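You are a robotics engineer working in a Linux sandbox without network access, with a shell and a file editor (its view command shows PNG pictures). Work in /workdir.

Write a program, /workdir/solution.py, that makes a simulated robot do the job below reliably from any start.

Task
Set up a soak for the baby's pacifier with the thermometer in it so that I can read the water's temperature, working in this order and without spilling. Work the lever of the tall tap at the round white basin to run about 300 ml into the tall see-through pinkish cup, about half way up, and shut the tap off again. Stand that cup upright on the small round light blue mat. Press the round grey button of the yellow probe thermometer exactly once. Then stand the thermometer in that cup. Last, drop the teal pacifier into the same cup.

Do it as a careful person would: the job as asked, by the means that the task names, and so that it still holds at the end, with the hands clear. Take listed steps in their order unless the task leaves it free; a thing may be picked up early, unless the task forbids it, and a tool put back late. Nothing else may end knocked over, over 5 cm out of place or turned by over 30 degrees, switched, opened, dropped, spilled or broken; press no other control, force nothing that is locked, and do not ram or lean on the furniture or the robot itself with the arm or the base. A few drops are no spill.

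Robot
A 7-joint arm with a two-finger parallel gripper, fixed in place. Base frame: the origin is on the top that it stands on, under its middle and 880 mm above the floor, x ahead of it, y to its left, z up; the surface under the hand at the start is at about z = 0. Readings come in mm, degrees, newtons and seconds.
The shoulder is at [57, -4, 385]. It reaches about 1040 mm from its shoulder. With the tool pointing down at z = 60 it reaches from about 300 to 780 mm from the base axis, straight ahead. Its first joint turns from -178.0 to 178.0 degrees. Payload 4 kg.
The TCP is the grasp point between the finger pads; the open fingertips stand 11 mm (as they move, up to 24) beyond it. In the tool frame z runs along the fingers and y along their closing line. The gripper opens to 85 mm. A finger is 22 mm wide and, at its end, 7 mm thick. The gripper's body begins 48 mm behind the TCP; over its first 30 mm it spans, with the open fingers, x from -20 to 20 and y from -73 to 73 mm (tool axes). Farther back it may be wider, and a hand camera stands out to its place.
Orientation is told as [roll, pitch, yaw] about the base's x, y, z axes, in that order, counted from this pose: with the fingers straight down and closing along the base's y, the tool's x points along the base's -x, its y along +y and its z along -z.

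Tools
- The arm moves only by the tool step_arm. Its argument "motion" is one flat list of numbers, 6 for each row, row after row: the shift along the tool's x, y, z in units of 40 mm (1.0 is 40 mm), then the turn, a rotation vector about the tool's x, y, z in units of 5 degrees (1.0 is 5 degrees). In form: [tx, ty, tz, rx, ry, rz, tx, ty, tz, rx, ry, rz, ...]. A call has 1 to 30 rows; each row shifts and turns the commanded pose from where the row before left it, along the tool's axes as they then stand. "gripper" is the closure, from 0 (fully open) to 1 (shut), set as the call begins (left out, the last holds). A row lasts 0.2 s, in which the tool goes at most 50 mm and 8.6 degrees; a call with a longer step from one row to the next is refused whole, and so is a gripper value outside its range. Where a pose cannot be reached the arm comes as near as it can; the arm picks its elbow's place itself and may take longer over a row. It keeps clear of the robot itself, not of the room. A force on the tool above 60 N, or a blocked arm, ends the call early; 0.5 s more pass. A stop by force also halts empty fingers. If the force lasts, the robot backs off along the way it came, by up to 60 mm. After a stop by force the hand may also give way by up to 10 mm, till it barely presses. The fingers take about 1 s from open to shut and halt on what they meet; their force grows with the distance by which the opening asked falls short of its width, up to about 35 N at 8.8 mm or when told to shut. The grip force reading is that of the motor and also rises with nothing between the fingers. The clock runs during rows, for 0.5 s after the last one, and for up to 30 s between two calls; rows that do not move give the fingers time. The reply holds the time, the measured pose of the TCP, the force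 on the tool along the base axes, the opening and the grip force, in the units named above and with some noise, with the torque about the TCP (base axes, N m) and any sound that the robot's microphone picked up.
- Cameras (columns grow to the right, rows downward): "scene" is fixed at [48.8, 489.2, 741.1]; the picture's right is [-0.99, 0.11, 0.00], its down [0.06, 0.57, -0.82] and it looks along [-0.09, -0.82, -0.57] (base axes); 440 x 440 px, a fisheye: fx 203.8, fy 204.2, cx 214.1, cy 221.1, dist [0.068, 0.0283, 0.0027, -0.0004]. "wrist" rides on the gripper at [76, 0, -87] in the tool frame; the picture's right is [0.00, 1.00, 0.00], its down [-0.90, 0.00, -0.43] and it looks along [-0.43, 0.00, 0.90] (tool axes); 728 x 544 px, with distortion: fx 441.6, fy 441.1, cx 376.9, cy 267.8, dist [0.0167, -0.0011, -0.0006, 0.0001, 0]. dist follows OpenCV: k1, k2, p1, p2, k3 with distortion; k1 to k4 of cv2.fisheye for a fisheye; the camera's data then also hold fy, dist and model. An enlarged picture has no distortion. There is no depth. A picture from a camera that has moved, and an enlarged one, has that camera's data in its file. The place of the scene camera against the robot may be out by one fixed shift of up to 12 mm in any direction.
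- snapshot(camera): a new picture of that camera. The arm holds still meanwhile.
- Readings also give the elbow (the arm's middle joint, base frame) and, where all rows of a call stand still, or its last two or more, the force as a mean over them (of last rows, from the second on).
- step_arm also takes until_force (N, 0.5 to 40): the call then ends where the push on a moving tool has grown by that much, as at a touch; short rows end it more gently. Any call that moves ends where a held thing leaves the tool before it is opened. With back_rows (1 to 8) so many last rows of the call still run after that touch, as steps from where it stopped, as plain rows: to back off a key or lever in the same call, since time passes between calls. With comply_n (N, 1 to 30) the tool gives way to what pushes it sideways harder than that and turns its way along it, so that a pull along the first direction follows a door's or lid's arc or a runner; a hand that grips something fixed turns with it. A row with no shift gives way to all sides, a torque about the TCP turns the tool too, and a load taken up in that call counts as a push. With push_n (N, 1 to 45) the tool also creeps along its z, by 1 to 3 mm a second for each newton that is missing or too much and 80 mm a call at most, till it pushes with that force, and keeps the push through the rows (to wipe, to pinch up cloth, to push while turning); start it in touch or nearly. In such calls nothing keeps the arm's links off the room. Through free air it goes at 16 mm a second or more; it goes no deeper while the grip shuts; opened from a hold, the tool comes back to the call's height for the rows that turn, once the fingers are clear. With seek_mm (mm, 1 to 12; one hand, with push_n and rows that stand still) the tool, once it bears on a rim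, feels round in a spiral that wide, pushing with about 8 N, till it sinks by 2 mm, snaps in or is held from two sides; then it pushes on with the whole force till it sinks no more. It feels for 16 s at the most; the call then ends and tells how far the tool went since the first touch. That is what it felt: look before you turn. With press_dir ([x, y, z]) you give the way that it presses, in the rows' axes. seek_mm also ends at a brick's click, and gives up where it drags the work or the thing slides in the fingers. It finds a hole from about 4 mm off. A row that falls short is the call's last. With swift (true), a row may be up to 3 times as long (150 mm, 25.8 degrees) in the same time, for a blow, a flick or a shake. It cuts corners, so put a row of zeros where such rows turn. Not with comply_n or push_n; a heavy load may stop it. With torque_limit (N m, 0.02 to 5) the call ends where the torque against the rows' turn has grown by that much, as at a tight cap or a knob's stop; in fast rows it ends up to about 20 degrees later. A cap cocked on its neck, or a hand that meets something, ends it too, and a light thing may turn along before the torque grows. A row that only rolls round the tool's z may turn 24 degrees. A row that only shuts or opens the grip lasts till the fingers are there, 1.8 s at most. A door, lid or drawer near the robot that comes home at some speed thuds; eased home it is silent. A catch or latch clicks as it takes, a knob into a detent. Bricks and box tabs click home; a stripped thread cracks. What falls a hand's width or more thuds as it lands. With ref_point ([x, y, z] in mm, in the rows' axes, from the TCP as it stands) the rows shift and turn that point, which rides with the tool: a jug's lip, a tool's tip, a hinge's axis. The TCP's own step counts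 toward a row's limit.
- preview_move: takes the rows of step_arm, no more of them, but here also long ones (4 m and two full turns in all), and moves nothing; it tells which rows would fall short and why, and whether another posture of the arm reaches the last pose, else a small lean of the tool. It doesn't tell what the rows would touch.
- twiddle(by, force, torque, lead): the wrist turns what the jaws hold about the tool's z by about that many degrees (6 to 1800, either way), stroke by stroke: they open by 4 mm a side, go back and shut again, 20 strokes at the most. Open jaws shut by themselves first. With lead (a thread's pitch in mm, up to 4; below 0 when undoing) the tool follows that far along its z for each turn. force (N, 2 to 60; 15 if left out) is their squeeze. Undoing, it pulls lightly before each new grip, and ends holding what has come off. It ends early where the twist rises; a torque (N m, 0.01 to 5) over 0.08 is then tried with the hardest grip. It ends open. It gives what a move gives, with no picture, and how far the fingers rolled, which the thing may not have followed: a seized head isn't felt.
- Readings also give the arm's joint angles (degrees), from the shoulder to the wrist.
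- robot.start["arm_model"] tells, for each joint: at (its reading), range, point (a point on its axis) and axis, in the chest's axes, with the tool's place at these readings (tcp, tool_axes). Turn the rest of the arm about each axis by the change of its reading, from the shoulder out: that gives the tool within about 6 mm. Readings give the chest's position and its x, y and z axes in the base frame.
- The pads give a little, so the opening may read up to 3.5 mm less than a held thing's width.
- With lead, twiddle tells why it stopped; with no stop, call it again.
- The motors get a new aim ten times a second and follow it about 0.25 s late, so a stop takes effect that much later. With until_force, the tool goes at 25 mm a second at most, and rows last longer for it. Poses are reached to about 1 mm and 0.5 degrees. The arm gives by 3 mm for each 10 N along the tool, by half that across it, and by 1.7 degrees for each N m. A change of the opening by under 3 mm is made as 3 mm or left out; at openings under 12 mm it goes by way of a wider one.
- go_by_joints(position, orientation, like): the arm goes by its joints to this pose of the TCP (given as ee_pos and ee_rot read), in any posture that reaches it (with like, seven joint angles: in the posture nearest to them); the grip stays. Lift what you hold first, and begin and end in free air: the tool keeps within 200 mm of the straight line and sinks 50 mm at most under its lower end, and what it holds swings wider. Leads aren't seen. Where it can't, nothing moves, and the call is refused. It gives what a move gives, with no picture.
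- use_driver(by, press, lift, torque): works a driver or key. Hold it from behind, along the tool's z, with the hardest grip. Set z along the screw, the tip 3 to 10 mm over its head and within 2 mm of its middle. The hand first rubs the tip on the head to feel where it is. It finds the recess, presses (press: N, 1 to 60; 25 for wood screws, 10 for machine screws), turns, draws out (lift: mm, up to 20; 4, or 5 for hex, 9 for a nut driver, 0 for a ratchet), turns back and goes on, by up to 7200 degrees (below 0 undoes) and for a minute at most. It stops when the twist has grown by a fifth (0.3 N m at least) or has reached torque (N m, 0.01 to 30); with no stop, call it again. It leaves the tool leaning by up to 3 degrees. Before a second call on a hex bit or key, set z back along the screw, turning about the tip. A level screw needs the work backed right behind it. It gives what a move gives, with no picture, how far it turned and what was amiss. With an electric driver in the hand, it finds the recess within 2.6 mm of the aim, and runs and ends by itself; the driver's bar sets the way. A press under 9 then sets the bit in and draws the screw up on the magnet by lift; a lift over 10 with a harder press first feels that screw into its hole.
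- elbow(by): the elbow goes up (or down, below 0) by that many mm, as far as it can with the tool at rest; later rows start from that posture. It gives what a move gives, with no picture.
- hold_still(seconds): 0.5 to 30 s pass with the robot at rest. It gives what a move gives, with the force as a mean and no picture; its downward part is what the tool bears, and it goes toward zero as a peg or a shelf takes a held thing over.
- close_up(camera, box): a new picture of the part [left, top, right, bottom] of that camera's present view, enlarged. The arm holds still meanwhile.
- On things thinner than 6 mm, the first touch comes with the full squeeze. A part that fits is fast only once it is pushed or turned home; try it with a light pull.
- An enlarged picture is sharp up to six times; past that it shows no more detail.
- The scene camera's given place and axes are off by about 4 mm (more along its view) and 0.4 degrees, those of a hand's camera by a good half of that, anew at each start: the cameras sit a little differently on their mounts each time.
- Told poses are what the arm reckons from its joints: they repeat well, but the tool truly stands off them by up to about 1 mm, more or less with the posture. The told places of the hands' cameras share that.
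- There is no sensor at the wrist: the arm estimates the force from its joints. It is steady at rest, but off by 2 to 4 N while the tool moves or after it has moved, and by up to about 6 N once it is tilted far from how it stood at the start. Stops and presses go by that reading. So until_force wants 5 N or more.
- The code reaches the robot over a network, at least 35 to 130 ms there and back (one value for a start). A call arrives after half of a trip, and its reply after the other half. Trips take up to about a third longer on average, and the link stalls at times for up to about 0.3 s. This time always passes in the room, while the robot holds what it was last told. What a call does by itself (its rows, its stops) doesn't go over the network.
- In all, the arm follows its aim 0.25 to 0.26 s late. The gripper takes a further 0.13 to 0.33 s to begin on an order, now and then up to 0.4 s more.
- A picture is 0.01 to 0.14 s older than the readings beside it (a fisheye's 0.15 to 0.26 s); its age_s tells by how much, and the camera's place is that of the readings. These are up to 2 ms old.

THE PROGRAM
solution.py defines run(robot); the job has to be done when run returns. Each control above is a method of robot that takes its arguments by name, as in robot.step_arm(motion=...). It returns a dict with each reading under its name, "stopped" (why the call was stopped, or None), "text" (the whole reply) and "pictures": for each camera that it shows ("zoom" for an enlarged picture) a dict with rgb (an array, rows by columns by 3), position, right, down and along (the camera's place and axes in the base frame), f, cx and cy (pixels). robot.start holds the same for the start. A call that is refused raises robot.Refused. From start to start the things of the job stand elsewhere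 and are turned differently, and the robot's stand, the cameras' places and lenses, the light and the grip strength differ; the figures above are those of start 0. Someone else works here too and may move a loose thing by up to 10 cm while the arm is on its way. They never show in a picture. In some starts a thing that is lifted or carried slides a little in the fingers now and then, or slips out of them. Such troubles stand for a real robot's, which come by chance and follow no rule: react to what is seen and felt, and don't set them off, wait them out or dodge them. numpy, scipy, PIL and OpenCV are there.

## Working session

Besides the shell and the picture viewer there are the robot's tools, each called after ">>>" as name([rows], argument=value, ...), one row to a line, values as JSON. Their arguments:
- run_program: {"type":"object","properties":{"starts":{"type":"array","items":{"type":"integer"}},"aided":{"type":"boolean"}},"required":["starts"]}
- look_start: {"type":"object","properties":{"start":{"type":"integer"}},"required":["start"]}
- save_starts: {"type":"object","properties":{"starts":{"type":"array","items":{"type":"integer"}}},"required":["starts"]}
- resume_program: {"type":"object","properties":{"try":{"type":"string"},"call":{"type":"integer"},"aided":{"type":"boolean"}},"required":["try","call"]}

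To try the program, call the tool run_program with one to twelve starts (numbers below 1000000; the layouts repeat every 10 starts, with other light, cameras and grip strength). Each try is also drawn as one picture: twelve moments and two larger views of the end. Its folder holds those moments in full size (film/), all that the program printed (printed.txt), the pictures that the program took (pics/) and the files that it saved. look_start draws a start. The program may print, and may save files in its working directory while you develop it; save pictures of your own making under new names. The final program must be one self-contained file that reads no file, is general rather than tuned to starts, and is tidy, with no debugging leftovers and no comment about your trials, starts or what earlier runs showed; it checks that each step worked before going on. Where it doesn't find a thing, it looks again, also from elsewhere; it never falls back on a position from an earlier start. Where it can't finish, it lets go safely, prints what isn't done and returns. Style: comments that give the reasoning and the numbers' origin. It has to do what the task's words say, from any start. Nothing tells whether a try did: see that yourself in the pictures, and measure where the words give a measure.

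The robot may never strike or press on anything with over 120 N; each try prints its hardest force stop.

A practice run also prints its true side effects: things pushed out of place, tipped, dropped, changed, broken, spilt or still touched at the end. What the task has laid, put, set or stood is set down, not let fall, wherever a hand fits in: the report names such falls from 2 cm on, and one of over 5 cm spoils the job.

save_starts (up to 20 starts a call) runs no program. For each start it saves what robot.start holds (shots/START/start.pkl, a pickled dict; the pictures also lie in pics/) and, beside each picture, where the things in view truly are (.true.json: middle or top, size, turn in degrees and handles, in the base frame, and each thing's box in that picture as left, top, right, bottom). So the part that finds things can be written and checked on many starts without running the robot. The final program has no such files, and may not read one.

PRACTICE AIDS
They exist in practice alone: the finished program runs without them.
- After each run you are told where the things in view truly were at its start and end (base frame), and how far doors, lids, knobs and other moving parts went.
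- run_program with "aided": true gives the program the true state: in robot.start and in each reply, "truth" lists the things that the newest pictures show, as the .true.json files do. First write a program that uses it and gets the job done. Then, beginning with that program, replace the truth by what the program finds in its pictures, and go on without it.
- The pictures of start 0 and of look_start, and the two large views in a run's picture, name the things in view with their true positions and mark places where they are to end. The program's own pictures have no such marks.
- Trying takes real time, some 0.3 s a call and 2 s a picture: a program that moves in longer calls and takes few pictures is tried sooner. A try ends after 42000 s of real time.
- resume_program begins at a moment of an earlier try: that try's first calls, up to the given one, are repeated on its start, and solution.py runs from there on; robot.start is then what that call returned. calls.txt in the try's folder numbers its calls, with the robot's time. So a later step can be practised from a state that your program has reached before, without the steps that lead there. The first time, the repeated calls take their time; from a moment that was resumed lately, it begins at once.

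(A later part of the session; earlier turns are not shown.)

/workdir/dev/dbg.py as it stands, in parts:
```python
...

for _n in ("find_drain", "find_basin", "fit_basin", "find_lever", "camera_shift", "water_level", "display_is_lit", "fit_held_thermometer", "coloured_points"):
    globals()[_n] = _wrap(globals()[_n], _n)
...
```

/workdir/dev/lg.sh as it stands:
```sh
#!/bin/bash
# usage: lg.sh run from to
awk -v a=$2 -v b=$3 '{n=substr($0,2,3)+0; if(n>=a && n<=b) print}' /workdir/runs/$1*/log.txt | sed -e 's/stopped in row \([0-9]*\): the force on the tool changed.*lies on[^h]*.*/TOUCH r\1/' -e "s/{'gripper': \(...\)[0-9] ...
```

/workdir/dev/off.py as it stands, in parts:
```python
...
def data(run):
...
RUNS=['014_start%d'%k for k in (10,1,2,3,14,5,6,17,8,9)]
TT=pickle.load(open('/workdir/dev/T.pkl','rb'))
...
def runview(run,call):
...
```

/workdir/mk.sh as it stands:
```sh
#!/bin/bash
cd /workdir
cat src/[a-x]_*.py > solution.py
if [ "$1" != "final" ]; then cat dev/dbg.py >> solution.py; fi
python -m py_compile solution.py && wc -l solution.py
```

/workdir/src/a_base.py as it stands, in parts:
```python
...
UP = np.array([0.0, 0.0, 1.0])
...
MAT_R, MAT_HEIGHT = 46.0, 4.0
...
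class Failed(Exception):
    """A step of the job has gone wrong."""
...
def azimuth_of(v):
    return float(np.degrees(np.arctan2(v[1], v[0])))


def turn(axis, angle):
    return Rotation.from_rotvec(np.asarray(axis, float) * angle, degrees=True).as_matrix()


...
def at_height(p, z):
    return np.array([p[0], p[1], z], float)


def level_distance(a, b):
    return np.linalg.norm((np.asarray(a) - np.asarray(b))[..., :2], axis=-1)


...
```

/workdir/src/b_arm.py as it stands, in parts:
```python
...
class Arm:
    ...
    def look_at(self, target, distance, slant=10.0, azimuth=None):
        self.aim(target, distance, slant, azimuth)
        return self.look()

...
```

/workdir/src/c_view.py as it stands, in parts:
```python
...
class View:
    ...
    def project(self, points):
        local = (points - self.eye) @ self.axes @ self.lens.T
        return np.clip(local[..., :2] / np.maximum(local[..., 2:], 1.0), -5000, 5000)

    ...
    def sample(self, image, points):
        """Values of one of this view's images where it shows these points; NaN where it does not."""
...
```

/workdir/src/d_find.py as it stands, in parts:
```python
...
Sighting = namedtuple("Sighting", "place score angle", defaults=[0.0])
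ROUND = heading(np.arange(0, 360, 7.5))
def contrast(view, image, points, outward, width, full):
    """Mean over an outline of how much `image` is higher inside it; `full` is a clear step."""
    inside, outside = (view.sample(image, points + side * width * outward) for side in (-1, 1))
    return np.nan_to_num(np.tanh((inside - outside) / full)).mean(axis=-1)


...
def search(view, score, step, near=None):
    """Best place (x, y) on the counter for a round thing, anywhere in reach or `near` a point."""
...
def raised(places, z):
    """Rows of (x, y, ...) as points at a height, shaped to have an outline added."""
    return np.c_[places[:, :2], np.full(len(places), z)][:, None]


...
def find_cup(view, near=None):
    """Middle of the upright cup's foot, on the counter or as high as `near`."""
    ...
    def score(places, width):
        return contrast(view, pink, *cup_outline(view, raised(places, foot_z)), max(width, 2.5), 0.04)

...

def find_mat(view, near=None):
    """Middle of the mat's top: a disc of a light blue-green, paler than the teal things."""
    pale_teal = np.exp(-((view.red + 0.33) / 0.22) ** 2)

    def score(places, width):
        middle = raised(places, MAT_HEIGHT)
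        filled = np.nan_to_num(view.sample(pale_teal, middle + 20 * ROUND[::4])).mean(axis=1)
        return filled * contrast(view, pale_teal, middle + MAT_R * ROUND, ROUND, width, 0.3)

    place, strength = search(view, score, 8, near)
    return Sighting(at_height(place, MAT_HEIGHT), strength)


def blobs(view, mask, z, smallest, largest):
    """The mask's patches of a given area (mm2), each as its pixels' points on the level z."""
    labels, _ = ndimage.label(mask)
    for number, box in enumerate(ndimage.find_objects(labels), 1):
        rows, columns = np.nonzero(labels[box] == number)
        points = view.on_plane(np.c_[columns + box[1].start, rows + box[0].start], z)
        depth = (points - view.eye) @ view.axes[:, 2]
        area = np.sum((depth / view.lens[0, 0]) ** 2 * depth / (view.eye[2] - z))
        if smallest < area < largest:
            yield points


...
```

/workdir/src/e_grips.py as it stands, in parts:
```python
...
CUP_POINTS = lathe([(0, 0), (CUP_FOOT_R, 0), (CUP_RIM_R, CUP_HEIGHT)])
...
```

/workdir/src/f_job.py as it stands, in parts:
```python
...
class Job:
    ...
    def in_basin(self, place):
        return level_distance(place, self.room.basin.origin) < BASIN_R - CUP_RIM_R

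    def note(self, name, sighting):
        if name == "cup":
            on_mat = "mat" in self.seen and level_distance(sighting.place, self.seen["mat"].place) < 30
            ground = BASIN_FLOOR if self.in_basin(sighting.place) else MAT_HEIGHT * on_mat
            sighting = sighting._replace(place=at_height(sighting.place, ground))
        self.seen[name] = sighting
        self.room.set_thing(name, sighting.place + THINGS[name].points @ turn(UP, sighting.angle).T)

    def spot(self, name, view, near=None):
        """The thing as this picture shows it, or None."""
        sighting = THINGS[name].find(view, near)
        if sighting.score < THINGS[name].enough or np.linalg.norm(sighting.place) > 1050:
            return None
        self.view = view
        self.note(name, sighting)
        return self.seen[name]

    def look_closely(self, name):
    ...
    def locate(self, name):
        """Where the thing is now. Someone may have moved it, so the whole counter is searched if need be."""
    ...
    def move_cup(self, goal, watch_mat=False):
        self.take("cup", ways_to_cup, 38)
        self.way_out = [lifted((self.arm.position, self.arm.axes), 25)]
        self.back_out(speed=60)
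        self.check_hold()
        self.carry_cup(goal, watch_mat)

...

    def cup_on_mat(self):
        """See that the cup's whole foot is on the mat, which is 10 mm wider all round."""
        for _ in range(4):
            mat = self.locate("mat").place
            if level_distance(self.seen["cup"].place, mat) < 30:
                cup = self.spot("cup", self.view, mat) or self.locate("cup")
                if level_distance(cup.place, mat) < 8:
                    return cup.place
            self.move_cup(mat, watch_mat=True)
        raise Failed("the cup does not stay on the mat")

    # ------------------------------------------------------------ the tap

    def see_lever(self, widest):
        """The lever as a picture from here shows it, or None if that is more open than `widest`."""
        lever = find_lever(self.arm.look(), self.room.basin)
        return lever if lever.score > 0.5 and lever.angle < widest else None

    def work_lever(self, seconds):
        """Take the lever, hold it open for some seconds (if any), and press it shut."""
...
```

View /tmp/m.png

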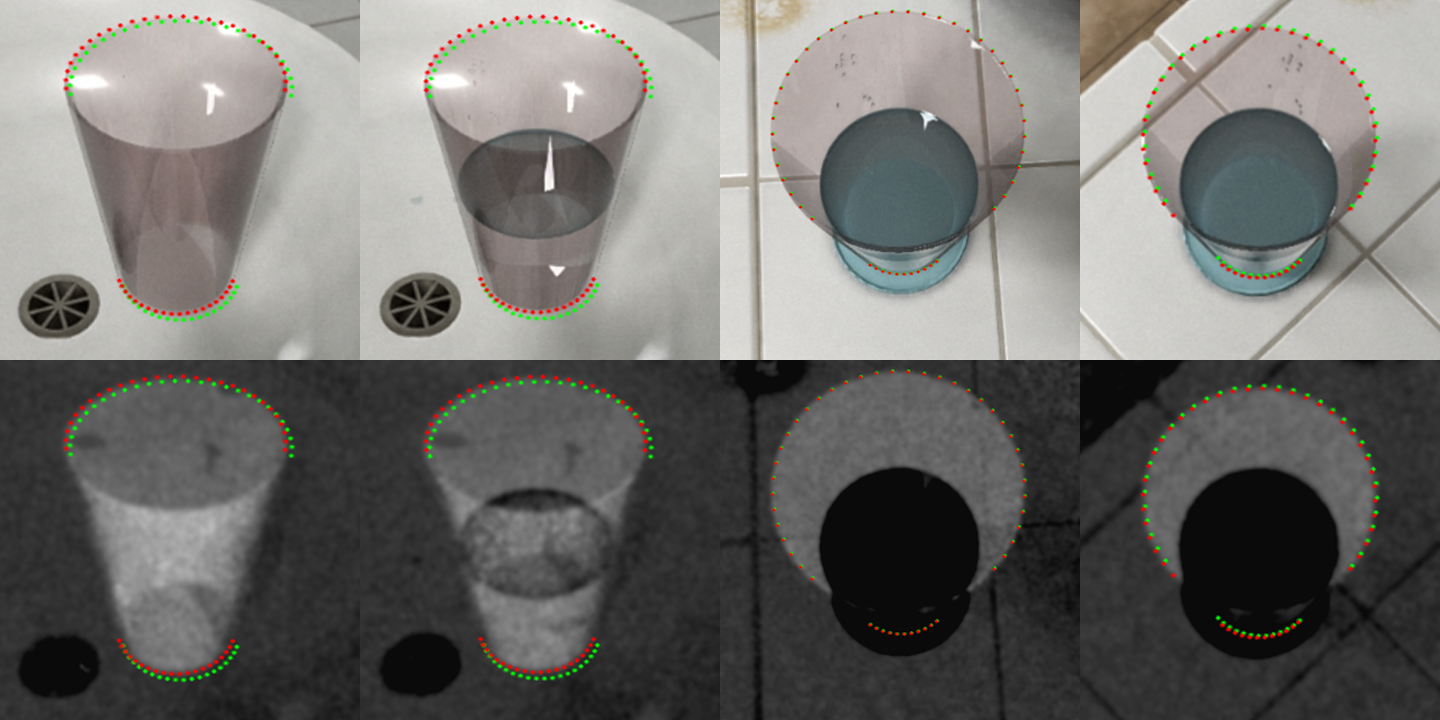

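```bash
cd /workdir; python - <<'EOF'
p='src/d_find.py'
s=open(p).read()
s=s.replace("max(width, 2.5), 0.04)","max(width, 4), 0.04)")
old=s[s.index("def find_mat"):s.index("def blobs")]
new='''def pale_teal(view):
    """Near 1 for the mat's light blue-green, which is paler than the teal things."""
    return np.exp(-((view.red + 0.33) / 0.22) ** 2)


def find_mat(view, near=None):
    """Middle of the bare mat's top."""
    colour = pale_teal(view)

    def score(places, width):
        middle = raised(places, MAT_HEIGHT)
        filled = np.nan_to_num(view.sample(colour, middle + 20 * ROUND[::4])).mean(axis=1)
        return filled * contrast(view, colour, middle + MAT_R * ROUND, ROUND, width, 0.3)

    place, strength = search(view, score, 8, near)
    return Sighting(at_height(place, MAT_HEIGHT), strength)


def find_mat_under(view, foot):
    """Middle of the mat under or beside the cup, by the third or more of its edge that still shows."""
    colour = pale_teal(view)
    cv2.fillConvexPoly(colour, cv2.convexHull(np.int32(view.project(foot + CUP_POINTS))), np.nan)

    def score(places, width):
        middle = raised(places, MAT_HEIGHT)
        shown = np.isfinite(view.sample(colour, middle + (MAT_R - width) * ROUND)).mean(axis=1)
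        return contrast(view, colour, middle + MAT_R * ROUND, ROUND, width, 0.3) / np.maximum(shown, 1 / 3)

    place, strength = search(view, score, 4, foot)
    return Sighting(at_height(place, MAT_HEIGHT), strength)


'''
s=s.replace(old,new)
open(p,'w').write(s)
p='src/f_job.py'
s=open(p).read()
old=s[s.index("    def cup_on_mat"):s.index("    # ------------------------------------------------------------ the tap")]
new='''    def cup_on_mat(self):
        """See that the cup's whole foot is on the mat, which is 10 mm wider all round."""
        for _ in range(4):
            mat = None
            if not self.in_basin(self.seen["cup"].place):
                foot = self.locate("cup").place
                mat = find_mat_under(self.view, foot)
                if mat.score < 0.55:
                    mat = None
                elif level_distance(foot, mat.place) < 8:
                    return self.note("mat", mat)
            self.move_cup((mat or self.locate("mat")).place, watch_mat=True)
        raise Failed("the cup does not stay on the mat")

'''
s=s.replace(old,new)
open(p,'w').write(s)
EOF
sed -i 's/"find_drain", /"find_drain", "find_mat_under", /' dev/dbg.py
cat > dev/l7.py <<'EOF'
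exec(open('/workdir/dev/off.py').read())
for c,T in ((59,[903,-304,12]),(89,[903,-304,12]),(97,[903,-304,12]),(113,[630,-34,4]),(115,[630,-34,4]),(118,[630,-34,4]),(122,[630,-34,4])):
    v=runview('016',c); T=np.array(T,float); s=find_cup(v,T); print(c,s,find_mat_under(v,s.place))
for r in RUNS:
    i,d=data(r); out=[]; T=np.array(TT[i%10]['measuring cup']); M=np.array(TT[i%10]['drip mat'])
    for tag in ('scanA','scanB','thermo','mat','paci','cup'):
        for v in d.get(tag,[])[:1]:
            s=find_cup(v); e=level_distance(s.place,T)
            out.append('%s%.2f%s'%(tag[0],s.score,'(%.1f)'%e if e<15 else 'X'))
    m=find_mat_under(d['cup'][0],at_height(T,0))
    print(i,' '.join(out),'mat under %.2f %.0f'%(m.score,level_distance(m.place,M)))
EOF
python dev/l7.py
```

```text
59 Sighting(place=array([ 907.6, -302.7,   12. ]), score=np.float32(0.72308725), angle=0.0) Sighting(place=array([ 927.6, -287.2,    4. ]), score=np.float64(0.024913667142391203), angle=0.0)
89 Sighting(place=array([ 907.7, -303.5,   12. ]), score=np.float32(0.73199874), angle=0.0) Sighting(place=array([ 939. , -283.9,    4. ]), score=np.float64(0.02323530143813083), angle=0.0)
97 Sighting(place=array([ 908. , -301.8,   12. ]), score=np.float32(0.6506225), angle=0.0) Sighting(place=array([ 837.5, -224.2,    4. ]), score=np.float64(0.03877716511487961), angle=0.0)
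113 Sighting(place=array([627.9, -34.5,   4. ]), score=np.float32(0.6832183), angle=0.0) Sighting(place=array([627.2, -33.5,   4. ]), score=np.float64(0.98356454372406), angle=0.0)
115 Sighting(place=array([629. , -32.6,   4. ]), score=np.float32(0.63886386), angle=0.0) Sighting(place=array([626. , -34.5,   4. ]), score=np.float64(0.9515138501706331), angle=0.0)
118 Sighting(place=array([629.3, -30.8,   4. ]), score=np.float32(0.6602094), angle=0.0) Sighting(place=array([628.1, -32.8,   4. ]), score=np.float64(0.9755550793239048), angle=0.0)
122 Sighting(place=array([630.4, -32.8,   4. ]), score=np.float32(0.8581255), angle=0.0) Sighting(place=array([617.7,  63.2,   4. ]), score=np.float64(0.0410503422220548), angle=0.0)
10 s0.84(1.4) s0.42(1.0) t0.25X m0.37(3.6) p0.20X c0.90(0.2) mat under 0.94 1
1 s0.38(7.0) s0.40(3.7) t0.23X m0.40(4.2) p0.37(4.3) c0.93(2.1) mat under 0.17 98
2 s0.85(0.7) s0.42(3.2) t0.22X m0.20X p0.45(0.8) c0.90(2.3) mat under 0.11 131
3 s0.33(1.0) s0.41(3.1) t0.20X m0.35(2.4) p0.24X c0.89(0.9) mat under 0.13 17
14 s0.36(3.7) s0.40(3.2) t0.25X m0.21X p0.17X c0.94(0.5) mat under 0.07 415
5 s0.81(2.6) s0.27X t0.30X m0.19X p0.34(4.1) c0.94(1.4) mat under 0.09 203
6 s0.37(7.1) s0.40(6.0) t0.22X m0.31(4.7) p0.48(4.0) c0.86(2.4) mat under 0.06 141
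17 s0.81(1.7) s0.41(2.3) t0.29X m0.28X p0.22X c0.86(2.3) mat under 0.06 308
8 s0.67(1.0) s0.32X t0.28(1.7) m0.21X p0.22(3.5) c0.91(2.5) mat under 0.06 45
9 s0.83(2.9) s0.41(4.7) t0.30X m0.20X p0.19X c0.90(1.1) mat under 0.06 322
```

```bash
cd /workdir; python - <<'EOF'
p='src/f_job.py'
s=open(p).read()
old=s[s.index("    def cup_on_mat"):s.index("    # ------------------------------------------------------------ the tap")]
new='''    def mat_under_cup(self):
        """The mat if it shows under or beside the cup, else None. From above the cup hides it."""
        foot = self.locate("cup").place
        mat = find_mat_under(self.view, foot)
        for side in (30, -30):
            if mat.score < 0.55:
                mat = find_mat_under(self.arm.look_at(foot + 40 * UP, 380, 45, azimuth_of(foot) + side), foot)
        return self.note("mat", mat) if mat.score >= 0.55 else None

    def cup_on_mat(self):
        """See that the cup's whole foot is on the mat, which is 10 mm wider all round."""
        for _ in range(4):
            mat = None if self.in_basin(self.seen["cup"].place) else self.mat_under_cup()
            if mat and level_distance(self.seen["cup"].place, mat.place) < 8:
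                return
            self.move_cup((mat or self.locate("mat")).place, watch_mat=True)
        raise Failed("the cup does not stay on the mat")

'''
s=s.replace(old,new)
s=s.replace("""THINGS[name].points @ turn(UP, sighting.angle).T)

""","""THINGS[name].points @ turn(UP, sighting.angle).T)
        return sighting

""")
s=s.replace("""        self.view = view
        self.note(name, sighting)
        return self.seen[name]
""","""        self.view = view
        return self.note(name, sighting)
""")
open(p,'w').write(s)
EOF
./mk.sh
```

```text
1663 solution.py
```

>>> run_program(starts=[0])

```text
start 0: the program ran to its end; ended at 381 s after 199 calls; force stops 0; side effects: none; picture: runs/017_start0/film.png
truly, at the start (base frame, mm): measuring cup middle [739.0, 50.0, 68.0], turned -91.0 degrees; drip mat middle [627.0, -34.0, 2.0], turned -73.0 degrees; probe thermometer start button middle [333.0, -18.0, 16.0], slid to -0.0 (shut 0.0, open 2.0); probe thermometer middle [274.0, -62.0, 7.0], turned -143.0 degrees; pacifier middle [681.0, -234.0, 17.0], turned 180.0 degrees
truly, at the end (base frame, mm): measuring cup middle [629.0, -34.0, 72.0], turned -66.0 degrees; drip mat middle [627.0, -34.0, 2.0], turned -73.0 degrees; probe thermometer start button middle [657.0, -49.0, 163.0], slid to -0.0 (shut 0.0, open 2.0); probe thermometer middle [648.0, -44.0, 90.0], turned 152.0 degrees; pacifier middle [620.0, -35.0, 59.0], turned 131.0 degrees; gold bangle middle [520.0, -225.0, 9.0], turned 180.0 degrees; jewelry dish middle [480.0, -225.0, 7.0], turned 180.0 degrees; silver brooch middle [440.0, -250.0, 11.0], turned 180.0 degrees; battery middle [540.0, -310.0, 25.0], turned 180.0 degrees; rechargeable battery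 middle [580.0, -330.0, 25.0], turned 180.0 degrees; automatic soap dispenser middle [615.0, -369.0, 85.0], turned 180.0 degrees; dental retainer middle [343.0, -228.0, 5.0], turned -160.0 degrees
truly, parts that move: probe thermometer start button slides from 0 (shut) to 2 (open) mm: -0 at the start, -0 to -0 on the way, -0 at the end; battery cover turns from 0 (shut) to 120 (open) degrees: -0 at the start, -0 to -0 on the way, -0 at the end; counter tap turns from 0 (shut) to 45 (open) degrees: 0 at the start, 0 to 12.9 on the way, 0 at the end; ultrasonic cleaner lid turns from 0 (shut) to 105 (open) degrees: -0 at the start, -0 to -0 on the way, -0 at the end; ultrasonic cleaner start button slides from 0 (shut) to 3 (open) mm: -0 at the start, -0 to -0 on the way, -0 at the end; electric toothbrush start button slides from 0 (shut) to 2 (open) mm: -0 at the start, -0 to -0 on the way, -0 at the end; nail care drawer slides from 0 (shut) to 380 (open) mm: 0 at the start, 0 to 0 on the way, 0 at the end; tweezers leg turns from 0 (shut) to 6 (open) degrees: -0 at the start, -0 to -0 on the way, -0 at the end
The cup holds about 299 ml.
Trying to stand the thermometer in the cup: the fingers closed to 0 mm, so not on the thermometer.
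All done.
```

```bash
cd /workdir; dev/lg.sh 017 108 200 | grep -v snap; grep -h "start button slides" runs/01[0-2]*/printed.txt | cut -c1-200
```

```text
[108 221.1] step 2 g0.5 p [609.8 7.5 130.6] w 38.4 F [1.4 0.7 4.3] 
[109 222.5] step 4 p [610.6 7.3 205.9] w 38.4 F [ 1.7 -0.2 0.4] 
[109 222.5] > mat_under_cup ()
[109 222.5] > locate (cup)
[110 224.7] go_b p [523.3 -28. 303.9] w 38.4 F [1.8 0.9 0.5] q [ -5 12 -1 124 -1 13 2] 
[111 226.5] step 2 g0.0 p [524. -28.1 303.7] w 85.2 F [0.8 0.3 1.3] 
[111 226.5] < reach look at [626. -34. 66.] way 6 of 90 cost 8.0 gap [60.] cpu 0.2
[112 226.5] < find_cup S([627.4 -31.7 4. ], 0.62, 0.0) 
[112 226.5] < locate S([627.4 -31.7 4. ], 0.62, 0.0) 
[112 226.5] < find_mat_under S([627.2 -33.1 4. ], 0.97, 0.0) 
[112 226.5] < mat_under_cup S([627.2 -33.1 4. ], 0.97, 0.0) 
[112 226.5] > press_button ()
[112 226.5] > come_over (thermometer, function, 52)
[112 226.5] > locate (thermometer)
[113 229.3] go_b p [289.9 -64.8 193.4] w 85.2 F [0.3 0.7 0. ] q [-17 17 -1 139 0 27 3] 
[113 229.3] < reach look at [274. -61. 14.] way 12 of 90 cost 16.7 gap [60.] cpu 0.2
[114 229.3] < find_thermometer S([274.6 -63. 7. ], 0.86, 218.4) 
[114 229.3] < locate S([274.6 -63. 7. ], 0.86, 218.4) 
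[115 232.2] go_b p [332.7 -17.4 87.4] w 85.2 F [-0.2 0.8 1.7] q [ -5 39 -1 139 18 2 24] 
[116 234.8] step 2 g0.3 p [331.6 -17.1 86.9] w 52.4 F [0.7 1.2 1.4] 
[116 234.8] < reach the thermometer way 0 of 36 cost 0.0 gap [60.] cpu 0.3
[117 234.8] < find_thermometer S([273.1 -61.9 7. ], 0.95, 216.8) 
[118 236.0] step 1 p [331.3 -18.8 86.9] w 52.4 F [0.6 1.3 0.7] 
[118 236.0] < come_over (([331.6 -18.2 87. ], arr(3, 3)), ([331.6 -18.2 42. ], arr(3, 3))) 
[118 236.0] < display_is_lit False 
[119 237.8] step 2 g1.0 p [331.5 -18.7 86.9] w 0.0 F [0.6 1.2 0.6] 
[120 239.4] step 4 p [331.1 -18.4 50.1] w 0.0 F [0.4 1. 2.1] 
[121 244.4] step 19 {'until_force': 10, 'back_rows': 4} p [332.8 -18.1 57.8] w 0.0 F [ 0.9 1.1 -1.4] heard: click
[122 245.4] step 2 p [330.8 -18. 86.7] w 0.0 F [ 1.2 0.3 -0.2] 
[123 247.4] step 2 g0.3 p [330.8 -18.1 86.4] w 52.4 F [0.9 0.2 0. ] 
[124 247.4] < find_thermometer S([273.2 -61.9 7. ], 0.95, 216.9) 
[124 247.4] < display_is_lit True 
[124 247.4] > stand_thermometer (False)
[124 247.4] > lower_thermometer ()
[124 247.4] > take (thermometer, function, 52)
[124 247.4] > come_over (thermometer, function, 52)
[124 247.4] > locate (thermometer)
[125 250.1] go_b p [289.2 -65.3 193. ] w 52.4 F [ 1.5 -1. 0.4] q [-16 17 1 139 0 27 4] 
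[126 251.7] step 2 g0.0 p [289.2 -65.2 193. ] w 85.2 F [ 1.5 -1. 0.3] 
[126 251.7] < reach look at [273. -62. 14.] way 12 of 90 cost 16.7 gap [60.] cpu 0.2
[127 251.7] < find_thermometer S([274.9 -63. 7. ], 0.87, 218.0) 
[127 251.7] < locate S([274.9 -63. 7. ], 0.87, 218.0) 
[128 254.1] go_b p [334.5 -16.4 78. ] w 85.2 F [0.7 1.3 1.8] q [ 7 44 3 127 16 22 18] 
[129 256.1] step 2 g0.3 p [334.3 -16.6 78. ] w 52.4 F [1.1 1.8 1.7] 
[129 256.1] < reach the thermometer way 0 of 7 cost 0.0 gap [60.] cpu 0.1
[130 256.1] < find_thermometer S([272.6 -62. 7. ], 0.92, 216.7) 
[131 257.2] step 1 p [333.5 -16.4 78.9] w 52.4 F [ 1.5 1.9 -0.1] 
[131 257.2] < come_over (([333.3 -16.8 78.2], arr(3, 3)), ([333.3 -16.8 28.2], arr(3, 3))) 
[132 260.0] step 11 {'until_force': 8} p [333.7 -16.8 27.4] w 52.4 F [2.4 1.8 1.7] 
[133 262.0] step 2 g1.0 p [333.6 -16.8 27.4] w 0.0 F [2.4 1.8 1.8] 
[134 263.9] step 2 g0.3 p [333.6 -16.8 27.4] w 52.0 F [2.4 1.8 1.7] 
[134 263.9] < take FAILED the fingers closed to 0 mm, so not on the thermometer
[134 263.9] < lower_thermometer FAILED the fingers closed to 0 mm, so not on the thermometer
[134 263.9] < stand_thermometer FAILED the fingers closed to 0 mm, so not on the thermometer
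[134 263.9] > recover ()
[135 265.1] step 3 p [332.8 -16.1 78.8] w 52.0 F [ 2.2 1.1 -0.3] 
[135 265.1] > make_sure_tap_is_shut ()
[135 265.1] > stand_thermometer (True)
[135 265.1] > thermometer_in_cup ()
[136 267.6] go_b p [517.7 -26.9 271.2] w 52.0 F [-0.9 0.2 0. ] q [ -7 16 -3 134 -3 -8 4] 
[137 269.4] step 2 g0.0 p [517.6 -26.7 270.9] w 85.2 F [-1.1 0.5 -0.1] 
[137 269.4] < reach look at [627. -32. 104.] way 12 of 90 cost 16.7 gap [60.] cpu 0.2
[139 273.1] go_b p [581.1 -29.3 298. ] w 85.2 F [-0.1 0.3 -0.3] q [ -4 24 0 101 0 38 0] 
[139 273.1] < reach look at [627. -32. 104.] way 0 of 90 cost 0.0 gap [60.] cpu 0.3
[140 273.1] < coloured_points arr(0, 3) 
[140 273.1] > lower_thermometer ()
[140 273.1] > take (thermometer, function, 52)
[140 273.1] > come_over (thermometer, function, 52)
[140 273.1] > locate (thermometer)
[141 276.2] go_b p [288.1 -65.4 193.3] w 85.2 F [1.3 1.4 1.3] q [-16 16 0 139 0 27 4] 
[141 276.2] < reach look at [273. -62. 14.] way 12 of 90 cost 16.7 gap [60.] cpu 0.3
[142 276.2] < find_thermometer S([413.8 -1.7 7. ], 0.25, 46.8) 
[143 279.3] go_b p [309.9 -34.1 277.8] w 85.2 F [ 1. 1.7 -0.2] q [ -8 5 -3 129 3 48 40] 
[143 279.3] < reach look at [273. -62. 14.] way 12 of 90 cost 16.7 gap [60.] cpu 0.2
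[144 279.3] < find_thermometer S([364. -56.3 7. ], 0.54, 227.9) 
[144 279.3] < locate S([364. -56.3 7. ], 0.54, 227.9) 
[145 282.5] go_b p [415. -0.5 77.8] w 85.2 F [ 0.6 -0.1 0.9] q [ 9 47 1 113 16 32 25] 
[146 284.3] step 2 g0.3 p [414.9 -0.6 78.1] w 52.0 F [ 0.7 -0.1 0.9] 
[146 284.3] < reach the thermometer way 0 of 7 cost 0.0 gap [60.] cpu 0.1
[147 284.3] < find_thermometer S([364. -56. 7.], 0.91, 227.0) 
[148 285.5] step 1 p [415.5 -0.8 78.3] w 52.0 F [0.5 0.3 0.4] 
[148 285.5] < come_over (([415.6 -0.6 78.2], arr(3, 3)), ([415.6 -0.6 28.2], arr(3, 3))) 
[149 288.3] step 11 {'until_force': 8} p [415.5 -0.6 27.7] w 52.0 F [1. 0.8 1.3] 
[150 290.1] step 2 g1.0 p [415.4 -0.6 28. ] w 28.1 F [0.9 0.8 1.6] 
[150 290.1] < take ([-67.3 0.1 40.2], arr(3, 3)) 
[152 291.5] step 3 p [415.7 -0.9 79.4] w 28.1 F [-0.3 1.2 -0.7] 
[152 291.5] > locate (cup)
[153 294.5] go_b p [524.9 -25.9 304.1] w 28.1 F [ 0.1 -0.2 -0.3] q [ -4 12 0 124 -2 14 2] 
[153 294.5] < reach look at [627. -32. 66.] way 6 of 90 cost 8.0 gap [60.] cpu 0.3
[154 294.5] < find_cup S([628.8 -31.9 4. ], 0.61, 0.0) 
[154 294.5] < locate S([628.8 -31.9 4. ], 0.61, 0.0) 
[155 294.5] < fit_held_thermometer (([486.4 -24. 232. ], arr(3, 3)), 0.85) 
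[156 299.7] go_b p [643. 13.6 421. ] w 28.1 F [-1.5 -0.5 0.6] q [ 10 16 -1 126 -35 -33 12] 
[157 301.7] go_b p [622.4 -28.3 338. ] w 28.1 F [-0.2 -0.4 2.3] q [ 21 32 2 129 -55 -57 16] 
[157 301.7] < reach the cup way 8 of 22 cost 3.1 gap [60.] cpu 0.4
[158 301.7] < fit_held_thermometer (([634.4 -34.9 267.7], arr(3, 3)), 0.87) 
[159 304.3] step 4 {'until_force': 7} p [628. -31.6 330.4] w 28.1 F [-1.7 0.6 1.9] 
[160 304.3] < fit_held_thermometer (([637.4 -36.6 257.2], arr(3, 3)), 0.86) 
[161 311.6] step 28 {'until_force': 7} p [626.8 -30.2 191. ] w 28.1 F [0.7 0.5 2.8] 
[162 311.6] < fit_held_thermometer (([638.2 -36.3 109.4], arr(3, 3)), 0.84) 
[163 315.0] step 5 {'until_force': 7} p [640. -38.1 176.9] w 28.1 F [-1.8 -0.4 -0.2] 
[163 315.0] > release ((([596.4 -14.4 247.2], arr(3, 3)), ([596.4 -14.4 287.2], arr(3, 3))))
[164 316.4] step 2 g0.3 p [639.9 -38. 177. ] w 52.0 F [-1.7 -0.3 0.3] 
[165 318.0] step 5 p [596.2 -14.1 247.1] w 52.0 F [ 0. -1.9 -0.5] 
[166 319.2] step 3 p [596.3 -14.7 287.5] w 52.0 F [-0.5 -0.9 0.9] 
[166 319.2] > thermometer_in_cup ()
[167 322.5] go_b p [514.8 94.3 208.4] w 52.0 F [ 0.3 -0.3 3. ] q [ 41 51 -10 115 -100 -72 15] 
[168 324.1] step 2 g0.0 p [514.9 94.2 208.3] w 84.8 F [ 0.3 -0.3 3.1] 
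[168 324.1] < reach look at [629. -32. 104.] way 54 of 90 cost 11.2 gap [60.] cpu 0.3
[170 328.2] go_b p [685.4 193.6 251.6] w 84.8 F [ 0.7 -1.9 2.2] q [ 19 37 -4 108 -49 -16 7] 
[171 331.7] go_b p [581.9 -30.1 297.9] w 84.8 F [1.5 2.8 0.8] q [ -3 24 1 101 -1 38 2] 
[171 331.7] < reach look at [629. -32. 104.] way 0 of 90 cost 0.0 gap [60.] cpu 0.2
[172 331.7] < coloured_points arr(640, 3) 
[172 331.7] < thermometer_in_cup arr(640, 3) 
[172 331.7] > drop_pacifier (False)
[172 331.7] > lower_pacifier ()
[172 331.7] > take (pacifier, function, 32)
[172 331.7] > come_over (pacifier, function, 32)
[172 331.7] > locate (pacifier)
[173 334.5] go_b p [ 606.8 -214.1 197.6] w 84.8 F [-0.3 1.6 1.1] q [-23 37 -2 105 -1 10 4] 
[173 334.5] < reach look at [ 681. -240. 15.] way 0 of 90 cost 0.0 gap [44.] cpu 0.3
[174 334.5] < find_pacifier S([ 681.4 -242.5 26. ], 0.91, -175.6) 
[174 334.5] < locate S([ 681.4 -242.5 26. ], 0.91, -175.6) 
[175 340.2] go_b p [ 497.6 -149.1 153.6] w 84.8 F [ 0.4 -0.5 2.2] q [-25 35 -6 131 -4 -14 -15] 
[176 342.5] go_b p [ 659.5 -224.4 75.2] w 84.8 F [-0.7 0.3 1.1] q [ -4 57 17 96 -13 2 -16] 
[177 344.5] step 2 g0.6 p [ 659.2 -224.5 75.3] w 32.0 F [-0.5 0.3 1.1] 
[177 344.5] < reach the pacifier way 1170 of 2520 cost 8.3 gap [32.] cpu 2.8
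[178 344.5] < find_pacifier S([ 681.3 -242.4 26. ], 0.98, -179.5) 
[179 345.9] step 1 p [ 659.4 -224.1 75.6] w 32.0 F [ 0.3 -0.8 1.5] 
[179 345.9] < come_over (([ 659.2 -224.1 75.6], arr(3, 3)), ([ 675.4 -237.5 39.2], arr(3, 3))) cpu 4.4
[180 348.3] step 9 {'until_force': 8} p [ 675.6 -237.6 38.7] w 32.0 F [-0.4 1.5 1.8] 
[181 350.1] step 2 g1.0 p [ 675.6 -237.5 39.6] w 12.1 F [1.1 0.6 1.9] 
[181 350.1] < take ([-0.3 0.2 15.5], arr(3, 3)) cpu 4.4
[182 350.9] step 1 p [ 676.1 -237.6 46.9] w 12.1 F [1.7 0.5 1. ] 
[183 351.9] step 2 p [ 658.8 -223.5 75.8] w 12.1 F [ 0.3 -0.9 0.8] 
[183 351.9] > locate (cup)
[184 354.0] go_b p [ 517. -181.1 152.9] w 12.1 F [ 1.9 -0.1 0.5] q [ -5 37 16 116 -4 11 -6] 
[185 355.9] go_b p [526.8 -26. 304.4] w 12.1 F [ 0. -1. 1.4] q [ -3 12 1 123 -2 14 2] 
[185 355.9] < reach look at [629. -32. 66.] way 6 of 90 cost 8.0 gap [60.] cpu 0.4
[186 355.9] < find_cup S([627.5 -33. 4. ], 0.52, 0.0) 
[186 355.9] < locate S([627.5 -33. 4. ], 0.52, 0.0) 
[186 355.9] > thermometer_in_cup ()
[187 358.4] go_b p [517.5 -27.2 271. ] w 12.1 F [1.8 0.1 3. ] q [ -6 16 -2 134 -3 -8 4] 
[187 358.4] < reach look at [627. -33. 104.] way 12 of 90 cost 16.7 gap [60.] cpu 0.3
[189 362.2] go_b p [581.3 -30.7 298.2] w 12.1 F [-1. 1. 0.2] q [ -4 24 -1 100 0 38 0] 
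[189 362.2] < reach look at [627. -33. 104.] way 0 of 90 cost 0.0 gap [60.] cpu 0.4
[190 362.2] < coloured_points arr(705, 3) 
[190 362.2] < thermometer_in_cup arr(705, 3) 
[191 365.2] go_b p [612. -25.1 264.3] w 12.1 F [-0.9 0.8 0.7] q [ 24 29 26 108 5 19 -34] 
[191 365.2] < reach the cup way 10 of 90 cost 4.1 gap [60.] cpu 0.3
[192 369.8] step 20 {'until_force': 7} p [610.8 -24.6 164.5] w 12.1 F [ 2.3 -0.4 2.9] 
[192 369.8] > release ((([611.8 -25.2 264.6], arr(3, 3)), ([612. -25.1 264.3], arr(3, 3))))
[193 371.4] step 2 g0.6 p [611.7 -24.4 165.3] w 32.5 F [ 1.9 -0.7 2.6] 
[194 373.2] step 6 p [611.9 -25.4 264.9] w 32.5 F [ 0.2 1.6 -0.4] 
[194 373.2] > pacifier_in_cup ()
[195 375.6] go_b p [518. -27.5 270.8] w 32.5 F [1. 1.1 1.1] q [ -2 16 2 135 9 -8 -8] 
[196 377.4] step 2 g0.0 p [518.2 -27.6 270.5] w 85.2 F [0.9 1.1 1.2] 
[196 377.4] < reach look at [627. -33. 104.] way 12 of 90 cost 16.7 gap [60.] cpu 0.2
[198 381.1] go_b p [581.6 -30.7 297.6] w 85.2 F [0.4 1.2 0.9] q [ -4 24 0 100 0 38 1] 
[198 381.1] < reach look at [627. -33. 104.] way 0 of 90 cost 0.0 gap [60.] cpu 0.3
[199 381.1] < coloured_points arr(137, 3) 
[199 381.1] < pacifier_in_cup True 
[199 381.1] real 1605
```

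View /workdir/runs/017_start0/film.png

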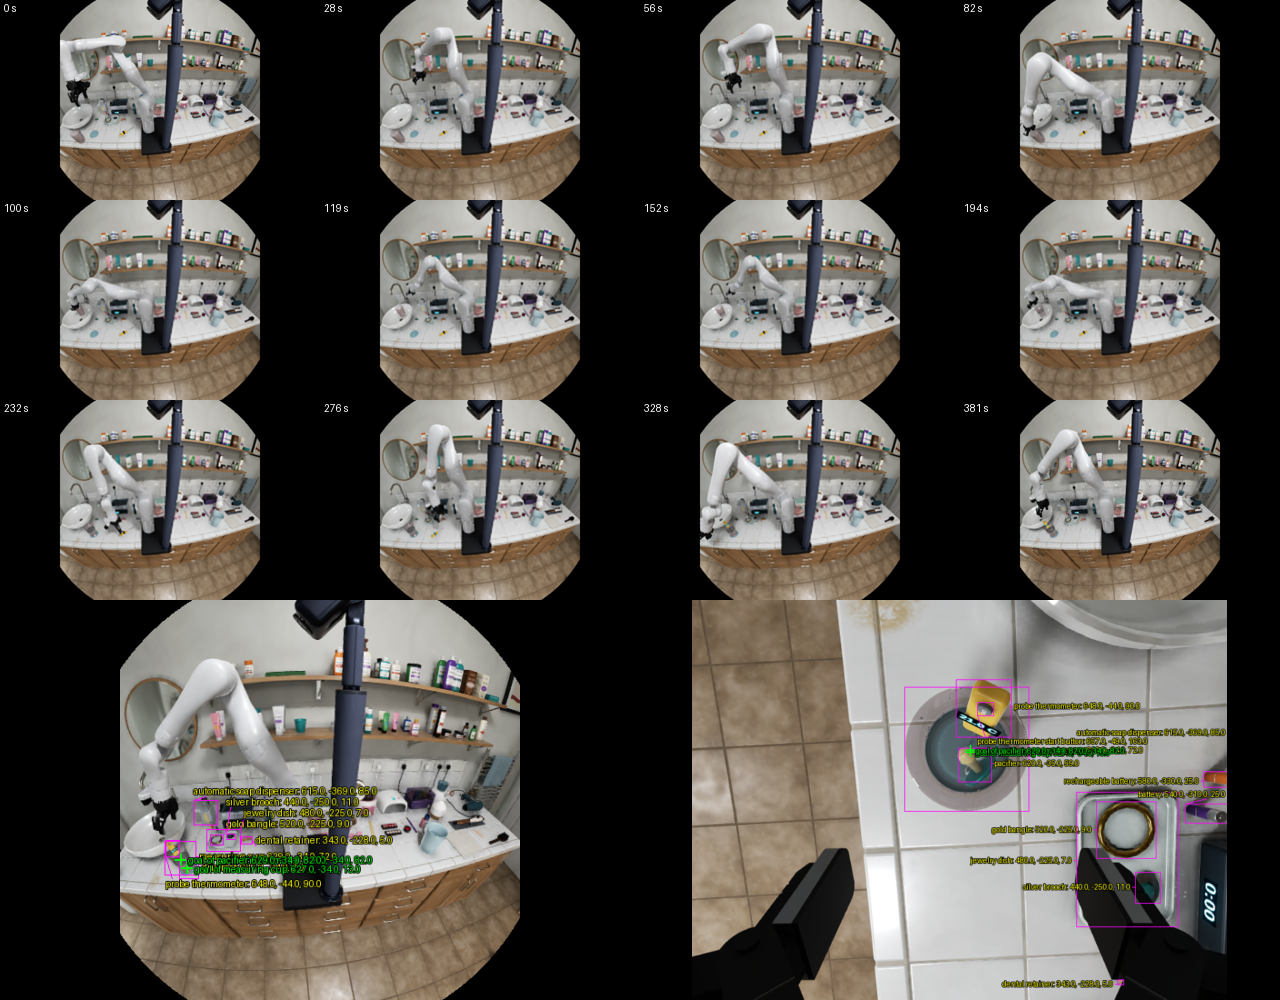

